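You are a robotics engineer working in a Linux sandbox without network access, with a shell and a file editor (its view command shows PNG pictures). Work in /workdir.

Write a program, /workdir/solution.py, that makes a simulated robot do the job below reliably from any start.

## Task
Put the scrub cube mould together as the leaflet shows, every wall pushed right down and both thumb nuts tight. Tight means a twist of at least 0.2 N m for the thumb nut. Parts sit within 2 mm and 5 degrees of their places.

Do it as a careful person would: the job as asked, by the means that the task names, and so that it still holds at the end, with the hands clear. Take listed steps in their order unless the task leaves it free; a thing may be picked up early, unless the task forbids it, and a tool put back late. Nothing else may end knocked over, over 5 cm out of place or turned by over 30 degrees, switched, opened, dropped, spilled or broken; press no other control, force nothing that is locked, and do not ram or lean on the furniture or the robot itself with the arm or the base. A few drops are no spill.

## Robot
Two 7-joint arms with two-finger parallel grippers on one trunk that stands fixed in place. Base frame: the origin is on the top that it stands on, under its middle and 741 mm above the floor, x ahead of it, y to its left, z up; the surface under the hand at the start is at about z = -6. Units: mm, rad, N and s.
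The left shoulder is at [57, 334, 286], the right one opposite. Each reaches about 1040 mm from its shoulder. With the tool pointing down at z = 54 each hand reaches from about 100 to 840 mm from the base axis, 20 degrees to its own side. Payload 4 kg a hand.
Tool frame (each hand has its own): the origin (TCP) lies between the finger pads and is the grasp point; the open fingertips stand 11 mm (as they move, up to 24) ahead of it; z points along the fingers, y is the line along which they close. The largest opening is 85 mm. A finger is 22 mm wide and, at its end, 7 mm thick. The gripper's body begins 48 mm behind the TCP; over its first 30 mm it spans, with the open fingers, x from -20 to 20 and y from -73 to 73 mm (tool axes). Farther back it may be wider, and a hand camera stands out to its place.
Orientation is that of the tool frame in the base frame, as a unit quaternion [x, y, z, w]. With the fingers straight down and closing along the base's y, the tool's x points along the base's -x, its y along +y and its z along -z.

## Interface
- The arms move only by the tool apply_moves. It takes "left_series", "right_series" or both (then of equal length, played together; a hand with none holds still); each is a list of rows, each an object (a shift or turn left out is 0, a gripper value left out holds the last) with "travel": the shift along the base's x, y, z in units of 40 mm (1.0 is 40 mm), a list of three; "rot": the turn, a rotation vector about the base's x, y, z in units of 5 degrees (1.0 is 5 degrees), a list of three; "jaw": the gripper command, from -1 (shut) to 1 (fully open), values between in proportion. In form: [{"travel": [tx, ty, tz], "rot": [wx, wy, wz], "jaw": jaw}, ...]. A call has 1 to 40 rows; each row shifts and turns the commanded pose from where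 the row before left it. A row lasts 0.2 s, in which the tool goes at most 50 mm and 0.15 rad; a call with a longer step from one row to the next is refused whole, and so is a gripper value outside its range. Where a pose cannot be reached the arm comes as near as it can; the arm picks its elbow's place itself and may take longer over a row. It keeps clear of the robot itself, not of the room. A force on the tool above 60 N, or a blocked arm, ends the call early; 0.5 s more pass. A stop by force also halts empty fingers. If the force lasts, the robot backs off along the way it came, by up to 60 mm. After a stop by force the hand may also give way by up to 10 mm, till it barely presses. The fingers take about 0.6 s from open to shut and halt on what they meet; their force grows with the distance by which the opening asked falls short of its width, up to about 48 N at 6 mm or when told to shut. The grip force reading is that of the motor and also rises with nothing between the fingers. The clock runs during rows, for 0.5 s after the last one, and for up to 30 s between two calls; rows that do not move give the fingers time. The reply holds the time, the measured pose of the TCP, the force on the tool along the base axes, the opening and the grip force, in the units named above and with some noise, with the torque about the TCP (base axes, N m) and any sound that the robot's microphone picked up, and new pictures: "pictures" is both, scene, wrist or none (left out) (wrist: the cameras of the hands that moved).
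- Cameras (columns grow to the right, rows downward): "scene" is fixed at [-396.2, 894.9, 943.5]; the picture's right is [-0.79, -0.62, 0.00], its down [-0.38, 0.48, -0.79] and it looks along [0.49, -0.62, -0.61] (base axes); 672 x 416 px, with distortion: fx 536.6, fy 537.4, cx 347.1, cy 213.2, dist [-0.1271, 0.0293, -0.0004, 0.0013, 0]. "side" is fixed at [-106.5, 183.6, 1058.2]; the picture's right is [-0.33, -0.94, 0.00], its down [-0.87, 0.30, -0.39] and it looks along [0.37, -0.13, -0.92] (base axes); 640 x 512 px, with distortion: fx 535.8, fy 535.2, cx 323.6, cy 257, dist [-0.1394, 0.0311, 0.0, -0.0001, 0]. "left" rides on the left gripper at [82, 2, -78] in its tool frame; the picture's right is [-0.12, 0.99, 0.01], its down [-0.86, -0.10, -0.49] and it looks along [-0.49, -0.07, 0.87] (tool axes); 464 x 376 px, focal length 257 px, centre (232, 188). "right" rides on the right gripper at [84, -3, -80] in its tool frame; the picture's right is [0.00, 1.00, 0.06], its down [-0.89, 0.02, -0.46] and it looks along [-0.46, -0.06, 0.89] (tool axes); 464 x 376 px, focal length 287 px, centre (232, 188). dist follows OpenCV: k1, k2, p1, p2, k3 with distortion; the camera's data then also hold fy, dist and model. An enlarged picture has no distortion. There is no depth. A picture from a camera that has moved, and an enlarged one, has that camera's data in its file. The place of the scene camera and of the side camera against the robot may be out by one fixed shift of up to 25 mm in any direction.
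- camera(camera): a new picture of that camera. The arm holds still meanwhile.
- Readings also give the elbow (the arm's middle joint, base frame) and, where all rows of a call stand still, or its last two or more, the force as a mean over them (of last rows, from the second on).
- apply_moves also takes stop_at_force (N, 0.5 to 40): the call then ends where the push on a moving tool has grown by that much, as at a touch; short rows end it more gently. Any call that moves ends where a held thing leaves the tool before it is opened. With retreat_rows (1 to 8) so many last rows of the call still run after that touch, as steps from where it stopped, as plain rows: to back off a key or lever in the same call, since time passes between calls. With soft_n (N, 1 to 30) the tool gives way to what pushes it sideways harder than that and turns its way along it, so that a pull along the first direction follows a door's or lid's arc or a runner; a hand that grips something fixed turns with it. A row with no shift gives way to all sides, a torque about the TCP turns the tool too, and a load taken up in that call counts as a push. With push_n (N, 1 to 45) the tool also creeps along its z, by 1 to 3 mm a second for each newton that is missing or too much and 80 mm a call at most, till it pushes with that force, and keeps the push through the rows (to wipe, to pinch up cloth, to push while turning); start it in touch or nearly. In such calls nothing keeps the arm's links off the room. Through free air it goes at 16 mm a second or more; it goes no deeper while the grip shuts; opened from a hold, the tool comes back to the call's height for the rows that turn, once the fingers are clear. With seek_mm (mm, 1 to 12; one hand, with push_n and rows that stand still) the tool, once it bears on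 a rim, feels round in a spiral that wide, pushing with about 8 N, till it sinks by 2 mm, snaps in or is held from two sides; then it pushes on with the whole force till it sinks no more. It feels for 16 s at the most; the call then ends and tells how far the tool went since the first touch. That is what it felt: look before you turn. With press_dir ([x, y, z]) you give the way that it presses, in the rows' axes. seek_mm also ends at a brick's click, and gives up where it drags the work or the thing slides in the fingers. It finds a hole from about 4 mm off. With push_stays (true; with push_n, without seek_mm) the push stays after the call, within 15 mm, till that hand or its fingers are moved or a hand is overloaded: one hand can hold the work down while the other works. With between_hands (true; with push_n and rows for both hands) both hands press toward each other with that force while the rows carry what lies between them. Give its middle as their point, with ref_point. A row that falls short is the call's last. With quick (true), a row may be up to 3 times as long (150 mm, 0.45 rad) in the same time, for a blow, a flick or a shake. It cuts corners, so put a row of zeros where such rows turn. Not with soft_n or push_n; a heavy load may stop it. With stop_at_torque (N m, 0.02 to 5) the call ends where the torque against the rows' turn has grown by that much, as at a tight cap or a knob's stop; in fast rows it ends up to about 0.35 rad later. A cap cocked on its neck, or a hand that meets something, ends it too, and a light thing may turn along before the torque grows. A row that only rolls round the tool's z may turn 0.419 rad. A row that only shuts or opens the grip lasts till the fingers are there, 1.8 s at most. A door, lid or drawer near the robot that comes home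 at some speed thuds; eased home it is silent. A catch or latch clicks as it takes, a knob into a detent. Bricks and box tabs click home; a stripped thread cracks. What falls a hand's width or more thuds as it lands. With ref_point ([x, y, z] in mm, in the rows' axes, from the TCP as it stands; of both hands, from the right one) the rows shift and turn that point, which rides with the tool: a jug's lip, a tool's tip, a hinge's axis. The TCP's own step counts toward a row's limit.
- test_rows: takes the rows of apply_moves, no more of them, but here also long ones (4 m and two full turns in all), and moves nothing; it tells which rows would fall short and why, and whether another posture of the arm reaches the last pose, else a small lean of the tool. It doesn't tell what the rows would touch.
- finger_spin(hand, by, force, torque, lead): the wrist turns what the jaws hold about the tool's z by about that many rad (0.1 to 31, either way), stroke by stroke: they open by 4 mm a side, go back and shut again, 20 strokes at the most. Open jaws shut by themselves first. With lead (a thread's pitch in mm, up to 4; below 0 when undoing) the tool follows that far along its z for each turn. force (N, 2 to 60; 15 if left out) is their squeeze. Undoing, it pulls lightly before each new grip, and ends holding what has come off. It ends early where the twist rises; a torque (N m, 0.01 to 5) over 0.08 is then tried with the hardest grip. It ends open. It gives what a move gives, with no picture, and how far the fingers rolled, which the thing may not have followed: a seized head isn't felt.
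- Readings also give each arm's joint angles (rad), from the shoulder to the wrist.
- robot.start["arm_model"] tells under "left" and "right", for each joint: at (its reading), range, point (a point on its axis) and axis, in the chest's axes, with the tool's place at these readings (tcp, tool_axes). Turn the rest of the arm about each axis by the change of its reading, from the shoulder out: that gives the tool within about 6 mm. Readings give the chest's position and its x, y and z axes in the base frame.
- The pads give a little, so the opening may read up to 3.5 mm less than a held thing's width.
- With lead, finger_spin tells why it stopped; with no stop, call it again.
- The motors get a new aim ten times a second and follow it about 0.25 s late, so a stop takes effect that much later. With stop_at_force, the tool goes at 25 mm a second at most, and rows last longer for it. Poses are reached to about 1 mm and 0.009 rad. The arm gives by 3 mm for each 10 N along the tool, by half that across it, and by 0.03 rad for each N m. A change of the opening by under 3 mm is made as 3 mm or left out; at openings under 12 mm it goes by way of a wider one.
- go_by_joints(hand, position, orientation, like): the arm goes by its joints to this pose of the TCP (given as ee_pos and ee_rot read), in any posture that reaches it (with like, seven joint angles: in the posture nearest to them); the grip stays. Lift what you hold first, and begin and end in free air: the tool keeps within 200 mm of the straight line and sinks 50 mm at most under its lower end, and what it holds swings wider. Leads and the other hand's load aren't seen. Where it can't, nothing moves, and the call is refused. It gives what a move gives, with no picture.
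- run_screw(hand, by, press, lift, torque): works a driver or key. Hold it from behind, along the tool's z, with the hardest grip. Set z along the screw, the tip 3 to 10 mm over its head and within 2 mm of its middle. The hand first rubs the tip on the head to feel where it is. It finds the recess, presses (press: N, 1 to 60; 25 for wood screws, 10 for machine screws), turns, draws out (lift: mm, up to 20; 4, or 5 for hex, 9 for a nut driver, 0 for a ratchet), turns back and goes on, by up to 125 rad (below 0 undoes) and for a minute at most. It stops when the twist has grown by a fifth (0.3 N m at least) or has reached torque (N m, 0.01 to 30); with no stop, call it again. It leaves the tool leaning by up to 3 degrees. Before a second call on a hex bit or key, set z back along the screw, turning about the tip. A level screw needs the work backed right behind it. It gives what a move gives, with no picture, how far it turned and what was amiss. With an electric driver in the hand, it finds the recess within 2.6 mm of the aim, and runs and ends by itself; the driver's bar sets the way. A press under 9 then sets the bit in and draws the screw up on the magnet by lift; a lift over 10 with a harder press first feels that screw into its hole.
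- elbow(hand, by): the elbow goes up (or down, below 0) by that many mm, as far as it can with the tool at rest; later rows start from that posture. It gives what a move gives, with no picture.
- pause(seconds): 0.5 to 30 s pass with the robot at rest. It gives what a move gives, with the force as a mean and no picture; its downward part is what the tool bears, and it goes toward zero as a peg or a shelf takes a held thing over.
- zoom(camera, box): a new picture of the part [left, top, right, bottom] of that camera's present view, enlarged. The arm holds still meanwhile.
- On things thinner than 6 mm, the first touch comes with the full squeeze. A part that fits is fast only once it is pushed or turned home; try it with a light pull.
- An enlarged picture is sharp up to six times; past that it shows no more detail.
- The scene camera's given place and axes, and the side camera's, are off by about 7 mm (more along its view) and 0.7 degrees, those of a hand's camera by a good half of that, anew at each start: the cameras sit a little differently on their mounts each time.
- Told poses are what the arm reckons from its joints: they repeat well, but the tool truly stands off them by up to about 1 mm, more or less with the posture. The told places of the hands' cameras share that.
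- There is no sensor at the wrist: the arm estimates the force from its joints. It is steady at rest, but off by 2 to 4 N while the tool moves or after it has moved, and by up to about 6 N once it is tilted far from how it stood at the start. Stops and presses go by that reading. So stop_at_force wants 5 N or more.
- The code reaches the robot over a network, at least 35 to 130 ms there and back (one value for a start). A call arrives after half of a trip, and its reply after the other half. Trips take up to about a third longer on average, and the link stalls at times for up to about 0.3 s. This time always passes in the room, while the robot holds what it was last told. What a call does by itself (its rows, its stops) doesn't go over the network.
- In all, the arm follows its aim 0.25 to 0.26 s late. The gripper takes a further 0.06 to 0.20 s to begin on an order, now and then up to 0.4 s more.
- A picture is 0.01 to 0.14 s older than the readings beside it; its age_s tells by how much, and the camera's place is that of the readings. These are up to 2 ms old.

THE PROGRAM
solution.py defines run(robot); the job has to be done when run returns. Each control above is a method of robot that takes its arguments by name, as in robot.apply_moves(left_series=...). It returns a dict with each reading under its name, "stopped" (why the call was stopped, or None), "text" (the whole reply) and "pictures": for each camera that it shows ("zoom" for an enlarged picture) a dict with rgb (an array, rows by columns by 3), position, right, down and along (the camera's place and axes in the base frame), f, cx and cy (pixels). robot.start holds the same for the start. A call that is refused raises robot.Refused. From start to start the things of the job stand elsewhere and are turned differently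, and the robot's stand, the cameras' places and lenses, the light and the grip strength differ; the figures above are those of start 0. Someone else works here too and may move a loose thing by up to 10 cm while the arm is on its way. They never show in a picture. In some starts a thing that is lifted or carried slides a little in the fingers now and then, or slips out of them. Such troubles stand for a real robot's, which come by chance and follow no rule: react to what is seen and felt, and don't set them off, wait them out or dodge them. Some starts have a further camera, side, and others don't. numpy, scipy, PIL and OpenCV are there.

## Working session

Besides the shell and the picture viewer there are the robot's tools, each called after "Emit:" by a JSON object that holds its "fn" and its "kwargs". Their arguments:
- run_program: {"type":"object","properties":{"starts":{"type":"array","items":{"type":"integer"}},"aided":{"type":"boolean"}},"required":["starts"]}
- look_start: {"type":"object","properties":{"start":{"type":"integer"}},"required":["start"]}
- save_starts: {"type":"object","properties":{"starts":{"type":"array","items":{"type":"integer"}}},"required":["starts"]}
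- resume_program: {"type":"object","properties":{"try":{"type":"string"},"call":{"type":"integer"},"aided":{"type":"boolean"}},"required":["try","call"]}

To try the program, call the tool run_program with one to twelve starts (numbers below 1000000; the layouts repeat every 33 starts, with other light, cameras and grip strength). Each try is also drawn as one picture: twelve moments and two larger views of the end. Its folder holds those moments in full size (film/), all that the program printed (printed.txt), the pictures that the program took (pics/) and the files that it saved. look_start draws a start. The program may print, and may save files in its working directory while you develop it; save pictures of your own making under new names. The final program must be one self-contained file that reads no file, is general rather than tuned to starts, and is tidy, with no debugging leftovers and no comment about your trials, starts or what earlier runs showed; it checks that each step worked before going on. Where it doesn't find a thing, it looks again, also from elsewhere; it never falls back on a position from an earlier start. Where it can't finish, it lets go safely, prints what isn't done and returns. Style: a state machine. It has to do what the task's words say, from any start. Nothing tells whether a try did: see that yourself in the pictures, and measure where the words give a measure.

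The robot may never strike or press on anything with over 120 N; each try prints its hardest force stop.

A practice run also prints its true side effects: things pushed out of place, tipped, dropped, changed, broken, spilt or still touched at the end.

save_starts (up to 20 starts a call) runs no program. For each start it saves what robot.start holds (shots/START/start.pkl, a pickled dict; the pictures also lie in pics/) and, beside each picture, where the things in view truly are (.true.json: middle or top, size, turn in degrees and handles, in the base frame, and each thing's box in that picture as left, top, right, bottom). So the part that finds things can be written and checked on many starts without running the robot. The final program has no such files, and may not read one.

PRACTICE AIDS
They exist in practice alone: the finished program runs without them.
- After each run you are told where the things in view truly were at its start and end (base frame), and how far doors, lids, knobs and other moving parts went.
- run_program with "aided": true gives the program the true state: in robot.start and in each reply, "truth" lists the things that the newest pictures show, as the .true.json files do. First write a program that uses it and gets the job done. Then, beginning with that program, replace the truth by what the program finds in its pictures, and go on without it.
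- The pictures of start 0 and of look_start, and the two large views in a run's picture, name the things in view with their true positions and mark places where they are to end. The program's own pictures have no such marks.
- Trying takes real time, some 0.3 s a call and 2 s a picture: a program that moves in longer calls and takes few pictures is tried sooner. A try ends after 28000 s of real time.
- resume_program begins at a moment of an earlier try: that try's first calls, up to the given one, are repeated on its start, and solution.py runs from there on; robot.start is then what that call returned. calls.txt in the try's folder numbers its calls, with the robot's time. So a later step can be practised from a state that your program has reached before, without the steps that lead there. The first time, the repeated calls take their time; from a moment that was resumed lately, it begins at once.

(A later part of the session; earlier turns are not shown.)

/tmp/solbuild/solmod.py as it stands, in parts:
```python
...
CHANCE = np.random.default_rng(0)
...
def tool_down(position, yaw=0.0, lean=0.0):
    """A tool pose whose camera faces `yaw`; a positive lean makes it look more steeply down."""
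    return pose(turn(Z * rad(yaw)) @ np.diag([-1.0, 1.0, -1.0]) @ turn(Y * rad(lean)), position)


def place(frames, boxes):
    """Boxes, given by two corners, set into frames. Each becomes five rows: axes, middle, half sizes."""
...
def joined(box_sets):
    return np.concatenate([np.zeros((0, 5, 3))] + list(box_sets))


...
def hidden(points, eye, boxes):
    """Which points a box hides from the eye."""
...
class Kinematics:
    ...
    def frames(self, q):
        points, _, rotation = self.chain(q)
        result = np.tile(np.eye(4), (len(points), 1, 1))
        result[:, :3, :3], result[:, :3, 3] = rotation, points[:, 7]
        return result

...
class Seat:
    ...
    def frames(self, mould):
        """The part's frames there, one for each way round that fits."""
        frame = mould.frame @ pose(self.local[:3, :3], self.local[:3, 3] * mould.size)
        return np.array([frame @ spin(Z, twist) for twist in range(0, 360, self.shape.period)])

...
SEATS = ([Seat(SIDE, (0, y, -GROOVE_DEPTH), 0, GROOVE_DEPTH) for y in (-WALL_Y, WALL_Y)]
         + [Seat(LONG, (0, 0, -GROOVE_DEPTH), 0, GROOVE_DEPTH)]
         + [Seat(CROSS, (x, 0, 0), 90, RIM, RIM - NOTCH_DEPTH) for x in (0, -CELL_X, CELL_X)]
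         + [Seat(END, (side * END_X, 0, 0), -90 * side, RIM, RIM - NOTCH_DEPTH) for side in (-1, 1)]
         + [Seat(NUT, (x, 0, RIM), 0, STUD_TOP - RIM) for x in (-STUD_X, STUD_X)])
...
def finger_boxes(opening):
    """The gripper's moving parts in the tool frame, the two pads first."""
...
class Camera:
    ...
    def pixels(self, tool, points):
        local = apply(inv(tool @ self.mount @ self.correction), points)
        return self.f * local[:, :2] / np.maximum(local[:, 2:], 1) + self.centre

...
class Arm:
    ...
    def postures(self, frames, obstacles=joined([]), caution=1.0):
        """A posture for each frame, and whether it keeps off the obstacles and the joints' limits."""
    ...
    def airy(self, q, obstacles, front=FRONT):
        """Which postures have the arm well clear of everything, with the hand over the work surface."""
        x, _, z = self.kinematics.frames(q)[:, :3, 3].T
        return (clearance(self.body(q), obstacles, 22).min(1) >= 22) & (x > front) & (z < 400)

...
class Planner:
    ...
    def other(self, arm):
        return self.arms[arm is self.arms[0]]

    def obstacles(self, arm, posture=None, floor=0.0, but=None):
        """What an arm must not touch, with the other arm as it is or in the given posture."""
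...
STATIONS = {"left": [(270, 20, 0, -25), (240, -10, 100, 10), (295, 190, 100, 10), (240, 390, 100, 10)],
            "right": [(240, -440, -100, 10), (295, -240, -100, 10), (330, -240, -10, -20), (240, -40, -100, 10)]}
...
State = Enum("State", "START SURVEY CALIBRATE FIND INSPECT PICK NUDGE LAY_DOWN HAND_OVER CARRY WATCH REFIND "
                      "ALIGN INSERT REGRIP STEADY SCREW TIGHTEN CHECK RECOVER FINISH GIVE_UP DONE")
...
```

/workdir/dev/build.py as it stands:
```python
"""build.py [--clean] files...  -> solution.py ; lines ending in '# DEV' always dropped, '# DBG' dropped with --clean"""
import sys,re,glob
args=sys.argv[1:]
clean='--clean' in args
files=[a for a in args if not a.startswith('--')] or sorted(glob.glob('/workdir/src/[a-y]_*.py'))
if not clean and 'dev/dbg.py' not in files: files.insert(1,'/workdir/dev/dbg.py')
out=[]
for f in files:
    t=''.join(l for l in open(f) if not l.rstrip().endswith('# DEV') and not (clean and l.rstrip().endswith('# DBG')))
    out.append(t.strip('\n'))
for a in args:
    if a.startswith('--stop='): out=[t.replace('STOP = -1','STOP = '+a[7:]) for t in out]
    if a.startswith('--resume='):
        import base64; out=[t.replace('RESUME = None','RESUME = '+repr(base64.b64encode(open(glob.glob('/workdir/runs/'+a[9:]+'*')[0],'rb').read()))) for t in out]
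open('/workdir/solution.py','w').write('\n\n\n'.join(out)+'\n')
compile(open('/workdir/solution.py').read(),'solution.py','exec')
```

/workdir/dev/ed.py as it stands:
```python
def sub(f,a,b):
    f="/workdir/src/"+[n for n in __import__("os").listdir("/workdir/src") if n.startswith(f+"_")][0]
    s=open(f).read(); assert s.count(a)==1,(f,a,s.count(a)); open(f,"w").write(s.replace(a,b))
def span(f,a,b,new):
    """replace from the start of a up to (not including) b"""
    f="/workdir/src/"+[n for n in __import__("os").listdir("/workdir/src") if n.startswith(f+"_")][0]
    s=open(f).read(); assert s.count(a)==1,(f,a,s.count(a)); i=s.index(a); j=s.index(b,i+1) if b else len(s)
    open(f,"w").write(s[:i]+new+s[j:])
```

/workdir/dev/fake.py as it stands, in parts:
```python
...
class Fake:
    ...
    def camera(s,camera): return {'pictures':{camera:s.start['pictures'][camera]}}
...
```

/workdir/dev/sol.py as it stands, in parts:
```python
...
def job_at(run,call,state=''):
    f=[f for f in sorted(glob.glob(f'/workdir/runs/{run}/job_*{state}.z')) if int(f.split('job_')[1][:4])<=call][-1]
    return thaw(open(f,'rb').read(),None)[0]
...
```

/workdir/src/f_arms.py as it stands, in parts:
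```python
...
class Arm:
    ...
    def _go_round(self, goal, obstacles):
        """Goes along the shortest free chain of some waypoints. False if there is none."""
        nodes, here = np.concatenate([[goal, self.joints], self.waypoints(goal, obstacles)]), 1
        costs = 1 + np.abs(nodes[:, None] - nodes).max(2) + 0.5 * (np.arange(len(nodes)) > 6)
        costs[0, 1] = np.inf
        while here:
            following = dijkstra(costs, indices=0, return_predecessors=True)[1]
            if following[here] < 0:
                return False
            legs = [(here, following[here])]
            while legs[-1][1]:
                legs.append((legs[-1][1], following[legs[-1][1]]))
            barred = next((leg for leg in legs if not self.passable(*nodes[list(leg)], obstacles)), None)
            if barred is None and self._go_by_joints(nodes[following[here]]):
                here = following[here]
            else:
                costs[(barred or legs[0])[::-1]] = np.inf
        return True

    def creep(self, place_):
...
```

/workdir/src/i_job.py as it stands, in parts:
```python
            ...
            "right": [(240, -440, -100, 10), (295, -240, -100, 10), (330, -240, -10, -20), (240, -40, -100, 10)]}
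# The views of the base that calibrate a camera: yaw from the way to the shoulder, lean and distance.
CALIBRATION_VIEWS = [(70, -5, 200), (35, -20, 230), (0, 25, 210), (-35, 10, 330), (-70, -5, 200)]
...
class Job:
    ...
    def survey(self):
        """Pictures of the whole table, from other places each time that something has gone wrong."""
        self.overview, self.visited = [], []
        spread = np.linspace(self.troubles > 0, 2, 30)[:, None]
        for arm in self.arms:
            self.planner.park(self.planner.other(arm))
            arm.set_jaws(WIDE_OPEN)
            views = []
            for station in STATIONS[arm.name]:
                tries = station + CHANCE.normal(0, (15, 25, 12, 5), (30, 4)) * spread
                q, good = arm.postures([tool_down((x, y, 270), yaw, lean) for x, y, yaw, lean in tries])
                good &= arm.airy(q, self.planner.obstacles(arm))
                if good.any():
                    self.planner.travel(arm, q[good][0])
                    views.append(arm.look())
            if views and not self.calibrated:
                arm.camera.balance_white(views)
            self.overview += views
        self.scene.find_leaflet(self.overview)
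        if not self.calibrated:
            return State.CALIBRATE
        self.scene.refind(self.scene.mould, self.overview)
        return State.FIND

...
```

View /tmp/m.png

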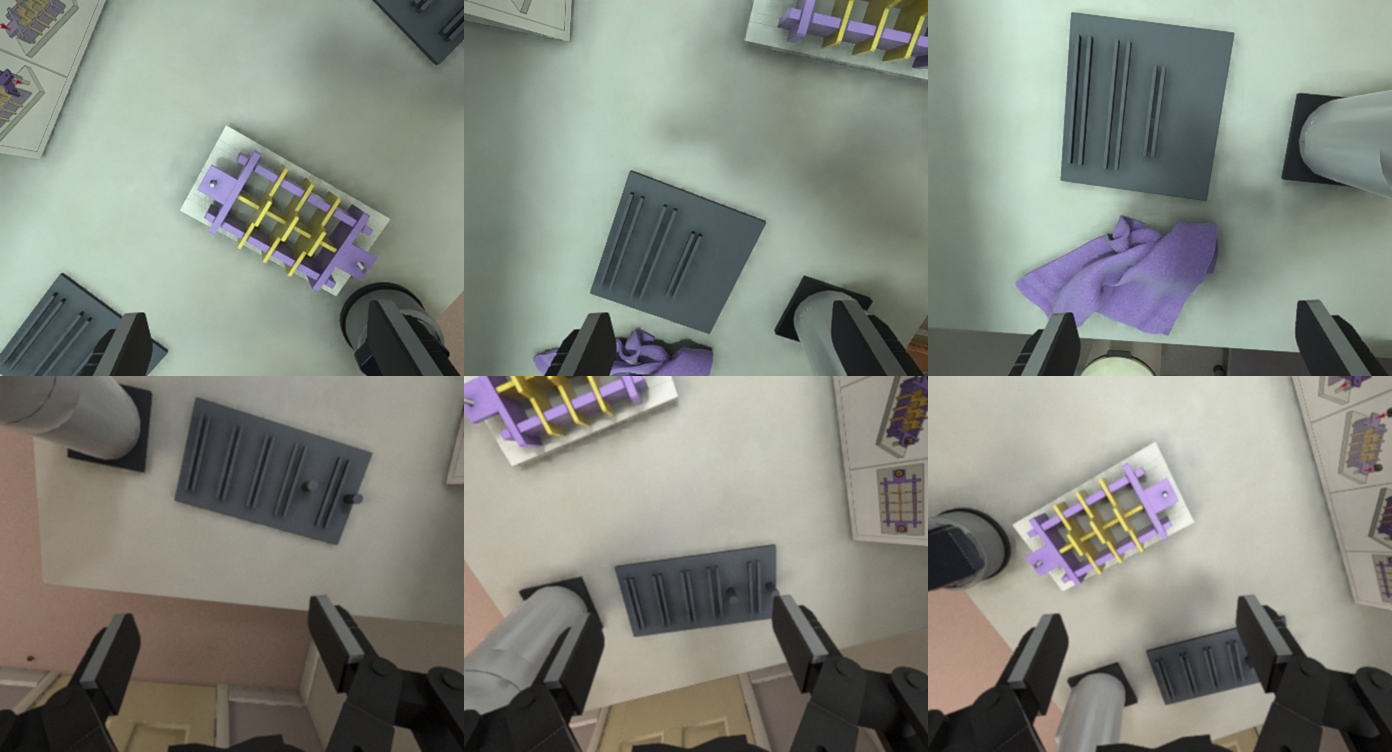

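```bash
cd /workdir/dev && python - <<'EOF'
from ed import *
sub('i','''# The views of the base that''','''# Further ones, toward the table's edges, for a part that has gone astray.
OUTPOSTS = {"left": [(220, 170, 160, 15), (260, 500, 170, 15), (350, 450, 30, 15)],
            "right": [(220, -170, -160, 15), (260, -500, -170, 15), (350, -450, -30, 15)]}
# The views of the base that''')
sub('i','''            for station in STATIONS[arm.name]:''','''            for station in STATIONS[arm.name] + (OUTPOSTS[arm.name] if self.calibrated else []):''')
sub('f','''        costs[0, 1] = np.inf
        while here:
            following = dijkstra(costs, indices=0, return_predecessors=True)[1]
            if following[here] < 0:
''','''        costs[0, 1], refusals = np.inf, 0
        while here:
            following = dijkstra(costs, indices=0, return_predecessors=True)[1]
            if following[here] < 0 or refusals == 3:
''')
sub('f','''                costs[(barred or legs[0])[::-1]] = np.inf
''','''                costs[(barred or legs[0])[::-1]] = np.inf
                refusals += barred is None
''')
sub('f','False if there is none.','False if there is none that the robot accepts.')
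EOF
cat > t43.py <<'EOF'
from sol import *
for run in ('032_start126','032_start131','029_start118'):
    J=job_at(run,9999,'PICK'); S=J.scene; P=J.planner
    xs=range(580,-60,-45); ys=range(660,-661,-30); pts=np.array([(x,y,S.table+12) for x in xs for y in ys]); n=np.zeros((2,len(pts)),int)
    for arm in J.arms:
        ob=P.obstacles(arm,P.rests[P.other(arm)])
        for k,sts in enumerate((STATIONS,OUTPOSTS)):
          for st in sts[arm.name]:
            tries=st+CHANCE.normal(0,(15,25,12,5),(30,4))*np.linspace(0,2,30)[:,None]
            q,good=arm.postures([tool_down((x,y,270),yaw,lean) for x,y,yaw,lean in tries]); good&=arm.airy(q,ob)
            if k: print(st,good.sum(),good[0],end='; ')
            if good.any():
                t=arm.kinematics.frames(q[good][0])[0]; px=arm.camera.pixels(t,pts)
                n[k]+=((px>8)&(px<arm.camera.extent-8)).all(1)&~hidden(pts,(t@arm.camera.mount)[:3,3],joined([ob,place(t,finger_boxes(85))]))
    print(); print(run,(n[0]>0).mean(),(n.sum(0)>0).mean())
    if run[-1]=='6':
        for a,b in zip(n[0].reshape(len(xs),-1),n.sum(0).reshape(len(xs),-1)): print(''.join('.123456789'[v] for v in a),' ',''.join('.123456789'[v] for v in b))
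EOF
python t43.py
```

```text
(220, 170, 160, 15) 30 True; (260, 500, 170, 15) 27 True; (350, 450, 30, 15) 0 False; (220, -170, -160, 15) 30 True; (260, -500, -170, 15) 30 True; (350, -450, -30, 15) 0 False; 
032_start126 0.762962962962963 0.8044444444444444
.......111122222222...............23333322222   .......111122222222...............23333322222
1111111222233444332...............44333322222   2221111222244544332...............44333322222
1111111122223444333......45554444443322222222   2222222222334555433......45554444444422222222
.11111111122234433335554445554433433222222321   122222222344455544445554445554544555433333432
...11112222223333334455445555433333333333321.   111222234444455444455664466665555555554444321
....11112222223323344444455555444423433322211   111122234444445434456666676667666645655433322
.111111122222244333443...444454344..433222211   1222223344444455445665...665576566..655433322
.11111112222223433444....4444423333.422222211   122222334444444544666....5555645555.644443322
.111111122122223323333....4443233331222222211   1222233344244434435554....5555455551444443322
..11111122222223333333....3333233331222222111   .122333344344434445555....4445455541444444222
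..11111112222223333333....3333333333222222111   .122223223244334445555....4455555534334333222
..11111111...223333333..13333333...1112222111   .122222222...334445555..24445555...3223333222
..1...1111...223211122.222322232...1111111..1   ..1...1222...334323333.323434453...2222222112
.....1111..........21....111111111.111111....   .....1111........1231....222222221.2222221111
.........................1111..11..11111111..   ..................1......222211221122222211..
(220, 170, 160, 15) 29 True; (260, 500, 170, 15) 28 True; (350, 450, 30, 15) 1 False; (220, -170, -160, 15) 30 True; (260, -500, -170, 15) 29 True; (350, -450, -30, 15) 0 False; 
032_start131 0.797037037037037 0.8474074074074074
(220, 170, 160, 15) 30 True; (260, 500, 170, 15) 26 True; (350, 450, 30, 15) 0 False; (220, -170, -160, 15) 30 True; (260, -500, -170, 15) 30 True; (350, -450, -30, 15) 0 False; 
029_start118 0.7525925925925926 0.7837037037037037
```

```bash
cd /workdir/dev && python - <<'EOF'
from ed import *
span('i','# Further ones, toward','# The views of the base that','''# Further ones, which face the table's back edge, for a part that has gone astray.
OUTPOSTS = {"left": [(220, 510, 175, -12), (190, 150, 175, -12)],
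            "right": [(190, -150, -175, -12), (220, -510, -175, -12)]}
''')
EOF
python t43.py; python - <<'EOF'
t=open('/workdir/dev/x_strip.py').read()
print(t[-700:])
EOF
sed -n 396,402p ../runs/035_start126/calls.txt; wc -l ../runs/035_start126/calls.txt
```

```text
(220, 510, 175, -12) 23 True; (190, 150, 175, -12) 30 True; (190, -150, -175, -12) 30 True; (220, -510, -175, -12) 24 True; 
032_start126 0.762962962962963 0.8488888888888889
.......111122222222...............23333322222   .......111122222222...............23333322222
1111111222233444332...............44333322222   1111111222233444332...............44333322222
1111111122223444333......45554444443322222222   1111111122223444333......45554444443322222222
.11111111122234433335554445554433433222222321   .11111111122234433335554445554433433222222321
...11112222223333334455445555433333333333321.   ...11112222223333334455445555433333333333321.
....11112222223323344444455555444423433322211   ....11112222223323344444455555444423433322211
.111111122222244333443...444454344..433222211   1222222122333344333443...444454344..433222211
.11111112222223433444....4444423333.422222211   122222223444434544555....4444423444.533333322
.111111122122223323333....4443233331222222211   1222222244244334434454....5554355551443333322
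..11111122222223333333....3333233331222222111   .122222344444334444555....4444355551444333222
..11111112222223333333....3333333333222222111   .122222334444434445555....4444555555444433222
..11111111...223333333..13333333...1112222111   .122223333...434445555..24444555...3334443222
..1...1111...223211122.222322232...1111111..1   .121123322...334333344.444434453...2233333112
.....1111..........21....111111111.111111....   .1112322211.111122242...132332222112222332211
.........................1111..11..11111111..   .11221111111111222211...123321122112222233321
(220, 510, 175, -12) 23 True; (190, 150, 175, -12) 28 True; (190, -150, -175, -12) 28 True; (220, -510, -175, -12) 25 True; 
032_start131 0.797037037037037 0.8414814814814815
(220, 510, 175, -12) 25 True; (190, 150, 175, -12) 29 True; (190, -150, -175, -12) 30 True; (220, -510, -175, -12) 26 True; 
029_start118 0.7525925925925926 0.802962962962963
  best = (c[i] + d.min(), Grasp(0, arm, nut, grips, i), ways[d.argmin()])
        note("TEST strip", best[0])
        if best[0] < np.inf:
            self.grasp = best[1]
            S.loose.remove(nut); P.park(self.helper); self.take(self.grasp); self.withdraw(self.arm)
            P.go(self.arm, moved(best[2] @ self.grasp.grip, CARRY_HEIGHT * Z)); self.set_down()
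            P.park(self.arm)
            if n == 2:
                DEBUG['strip', 1] = 1
                self.seats = self.seats[:1]; DEBUG.pop(('strip', 1)); DEBUG['rest'] = SEATS[-1]
                return State.PICK
            self.seats = list(SEATS[-2:])
            return State.FIND
    return _pick(self)
Job.pick = pick

396 833.9 s apply_moves
397 834.9 s apply_moves
398 836.5 s apply_moves
399 839.7 s go_by_joints
400 845.0 s go_by_joints
401 848.4 s apply_moves
402 852.9 s go_by_joints
804 ../runs/035_start126/calls.txt
```

```bash
cd /workdir && cat > dev/x_seats.py <<'EOF'
def tweak(job, state):
    job.seats = list(SEATS[-2:])
    return State.FIND
EOF
python dev/build.py --resume=035_start126/job_0016_PICK src/[a-y]_*.py dev/x_seats.py && echo built
```

```text
built
```

Emit:
{"fn": "resume_program", "kwargs": {"try": "035_start126", "call": 400}}

```text
start 126: the program ran to its end; ended at 1755 s after 388 calls; force stops 0; side effects: none; picture: runs/036_start126/film.png
truly, at the start (base frame, mm): mould base middle [201.0, -35.0, 27.0], turned 8.0 degrees; side wall middle [302.0, 318.0, 22.0], turned 90.0 degrees; long divider middle [278.0, 320.0, 22.0], turned 88.0 degrees; side wall middle [367.0, 306.0, 22.0], turned 88.0 degrees; cross divider middle [186.0, -346.0, 26.0], turned -95.0 degrees; cross divider middle [230.0, -350.0, 26.0], turned -95.0 degrees; cross divider middle [274.0, -353.0, 26.0], turned -95.0 degrees; end wall middle [345.0, -331.0, 15.0], turned 82.0 degrees; end wall middle [244.0, -504.0, -4.0], turned -127.0 degrees; thumb nut middle [212.0, 348.0, 7.0], turned 36.0 degrees; thumb nut middle [172.0, 217.0, -1.0], turned 111.0 degrees; mould leaflet middle [612.0, -94.0, 124.0], turned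 -82.0 degrees; lilac sampler box left side middle [489.0, 42.0, 658.0], turned to 0.0 degrees (shut 90.0, open 0.0); lilac sampler box left back ear middle [484.0, 125.0, 658.0], turned to 0.0 degrees (shut 90.0, open 0.0); divider board middle [294.0, -355.0, 11.0], turned -5.0 degrees
truly, at the end (base frame, mm): mould base middle [201.0, -35.0, 27.0], turned 8.0 degrees; side wall middle [195.0, 0.0, 26.0], turned 9.0 degrees; long divider middle [201.0, -35.0, 26.0], turned -171.0 degrees; side wall middle [206.0, -72.0, 26.0], turned 9.0 degrees; cross divider middle [233.0, -31.0, 38.0], turned -81.0 degrees; cross divider middle [201.0, -35.0, 38.0], turned -81.0 degrees; cross divider middle [169.0, -40.0, 38.0], turned -82.0 degrees; end wall middle [118.0, -48.0, 30.0], turned 99.0 degrees; end wall middle [284.0, -23.0, 30.0], turned -81.0 degrees; thumb nut middle [292.0, -22.0, 58.0], turned 97.0 degrees; thumb nut middle [109.0, -49.0, 58.0], turned 124.0 degrees; washcloth middle [284.0, 517.0, 9.0], its own corners [[182.0, 517.0, -6.0], [277.0, 460.0, -6.0], [446.0, 565.0, -6.0], [231.0, 613.0, -4.0]], 38% lying open; divider board middle [294.0, -355.0, 11.0], turned -5.0 degrees; wall board middle [293.0, 320.0, 0.0], turned -92.0 degrees
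truly, parts that move: lilac sampler box left side turns from 90 (shut) to 0 (open) degrees: 0 at the start, 0 to 0 on the way, 0 at the end; lilac sampler box left back ear turns from 90 (shut) to 0 (open) degrees: 0 at the start, 0 to 0 on the way, 0 at the end; lilac sampler box left lid wing turns from 90 (shut) to 0 (open) degrees: 0 at the start, 0 to 0 on the way, 0 at the end
The mould is put together and both nuts are tight.
```

```bash
cd /workdir && grep -E 'inspect|take in|SURVEY|TROUBLE|REFUSED|grasp|stops|check' runs/036_start126/log.txt | cut -c1-170; python dev/build.py --clean && python dev/lint.py; awk 'length>120{print FNR": "length}' solution.py; grep -nE 'note\(|DBG|DEV|checkpoint|RESUME|record\(|open\(|pickle|truth' solution.py; cp -r src dev/src_037; cp solution.py dev/solution_037_clean.py; diff dev/solution_033_clean.py solution.py; md5sum solution.py
```

```text
[0|0] grasp thumb nut right 41.1 [171.82 216.81  -1.17] grip [-0.    0.   27.13] [ 0.  0. -1.] 38.56
[27|5] check thumb nut 0.84 [-0.2  0.2  5.6] 1.44 mould [201.  -35.9  10.6] 8.51
[176|6] stops 3
[190|8] check thumb nut 0.87 [-0.3  0.2 -0.5] 0.68 mould [201.5 -35.8  10.9] 8.26
[190|8] SURVEY
[231|20] inspect [-43.18 160.21  -1.75]
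[241|23] take in thumb [-43. 160.  -1.] up 1.00 0.96/228;
[241|23] take in
[241|23] grasp thumb nut right 42.13 [-43.11 160.13  -0.99] grip [ 4.09  2.36 30.3 ] [-0.3  -0.17 -0.94] 38.56
[269|28] check thumb nut 0.94 [-0.5 -0.   5.3] 1.92 mould [201.4 -35.9  10.7] 8.32
[373|29] stops 3
[386|31] check thumb nut 0.92 [-0.1  0.  -0.2] 1.13 mould [200.8 -35.3  10.7] 8.59
unused globals {'run'}
870c870,871
<         places = places[(np.abs(places[:, :2] - (300, 0)) < (290, 720)).all(1)]
---
>         back = z - 60   # what lies beyond the table's back edge seems to hang in the air behind this
>         places = places[((places[:, :2] > (back, -720)) & (places[:, :2] < (590, 720))).all(1)]
895a897
> FRONT = 140.0       # the hands stay ahead of this, unless they have business beside the trunk
994c996
<     def airy(self, q, obstacles):
---
>     def airy(self, q, obstacles, front=FRONT):
997c999
<         return (clearance(self.body(q), obstacles, 22).min(1) >= 22) & (x > 140) & (z < 400)
---
>         return (clearance(self.body(q), obstacles, 22).min(1) >= 22) & (x > front) & (z < 400)
1018c1020
<         """Goes along the shortest free chain of some waypoints. False if there is none."""
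---
>         """Goes along the shortest free chain of some waypoints. False if there is none that the robot accepts."""
1021c1023
<         costs[0, 1] = np.inf
---
>         costs[0, 1], refusals = np.inf, 0
1024c1026
<             if following[here] < 0:
---
>             if following[here] < 0 or refusals == 3:
1033a1036
>                 refusals += barred is None
1104c1107
<         good &= self.airy(q, obstacles)
---
>         good &= self.airy(q, obstacles, min(FRONT, target[0] + 80))
1341a1345
> FIRST_LIFT = 20.0   # how far a hand rises slowly before it leaves the work
1423,1424c1427,1428
<     def work_cost(self, arm, frames, opening, swing=(), but=None):
<         """What it costs to come to each tool frame, to lift from it and to roll the tool by each `swing` there."""
---
>     def work_cost(self, arm, frames, opening, swing=(), but=None, lift=CARRY_HEIGHT):
>         """What it costs to come to each tool frame, to rise from it by `lift` and to roll by each `swing` there."""
1427,1428c1431,1432
<         ways = [frames, frames @ shift(0, 0, -20), self.standoff(frames), shift(0, 0, CARRY_HEIGHT) @ frames,
<                 shift(0, 0, 20) @ frames] + [frames @ spin(Z, angle) for angle in swing]
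---
>         ways = [frames, frames @ shift(0, 0, -20), self.standoff(frames), shift(0, 0, lift) @ frames,
>                 shift(0, 0, min(lift, FIRST_LIFT)) @ frames] + [frames @ spin(Z, angle) for angle in swing]
1509,1510c1513,1514
<         costs = np.array([costs[free] + np.max([self.work_cost(arm, frames[:, k], 0, but=part if k else None)
<                                                 for k in range(6)], 0) for arm in self.arms])
---
>         costs = costs[free] + np.max([[self.work_cost(arm, frames[:, k], 0, but=part if k else None, lift=FIRST_LIFT)
>                                        for arm in self.arms] for k in range(6)], 0)
1596a1601,1603
> # Further ones, which face the table's back edge, for a part that has gone astray.
> OUTPOSTS = {"left": [(220, 510, 175, -12), (190, 150, 175, -12)],
>             "right": [(190, -150, -175, -12), (220, -510, -175, -12)]}
1702c1709
<             for station in STATIONS[arm.name]:
---
>             for station in STATIONS[arm.name] + (OUTPOSTS[arm.name] if self.calibrated else []):
1721a1729
>         base.frame[2, 3] = scene.table + BASE_HEIGHT    # from afar, its size and its height cannot be told apart
1764c1772,1773
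<         views = self.planner.views_of(self.arms[int(place_[1] < 0)], place_[None], 260, 120, 3)
---
>         distance = 260 if place_[0] > FRONT / 2 else 330
>         views = self.planner.views_of(self.arms[int(place_[1] < 0)], place_[None], distance, 120, 3)
1777c1786
<             arm.glide(moved(tool, 20 * Z), step=6)
---
>             arm.glide(moved(tool, FIRST_LIFT * Z), step=6)
a8e30369dd07362a12710ab2ad117269  solution.py
```

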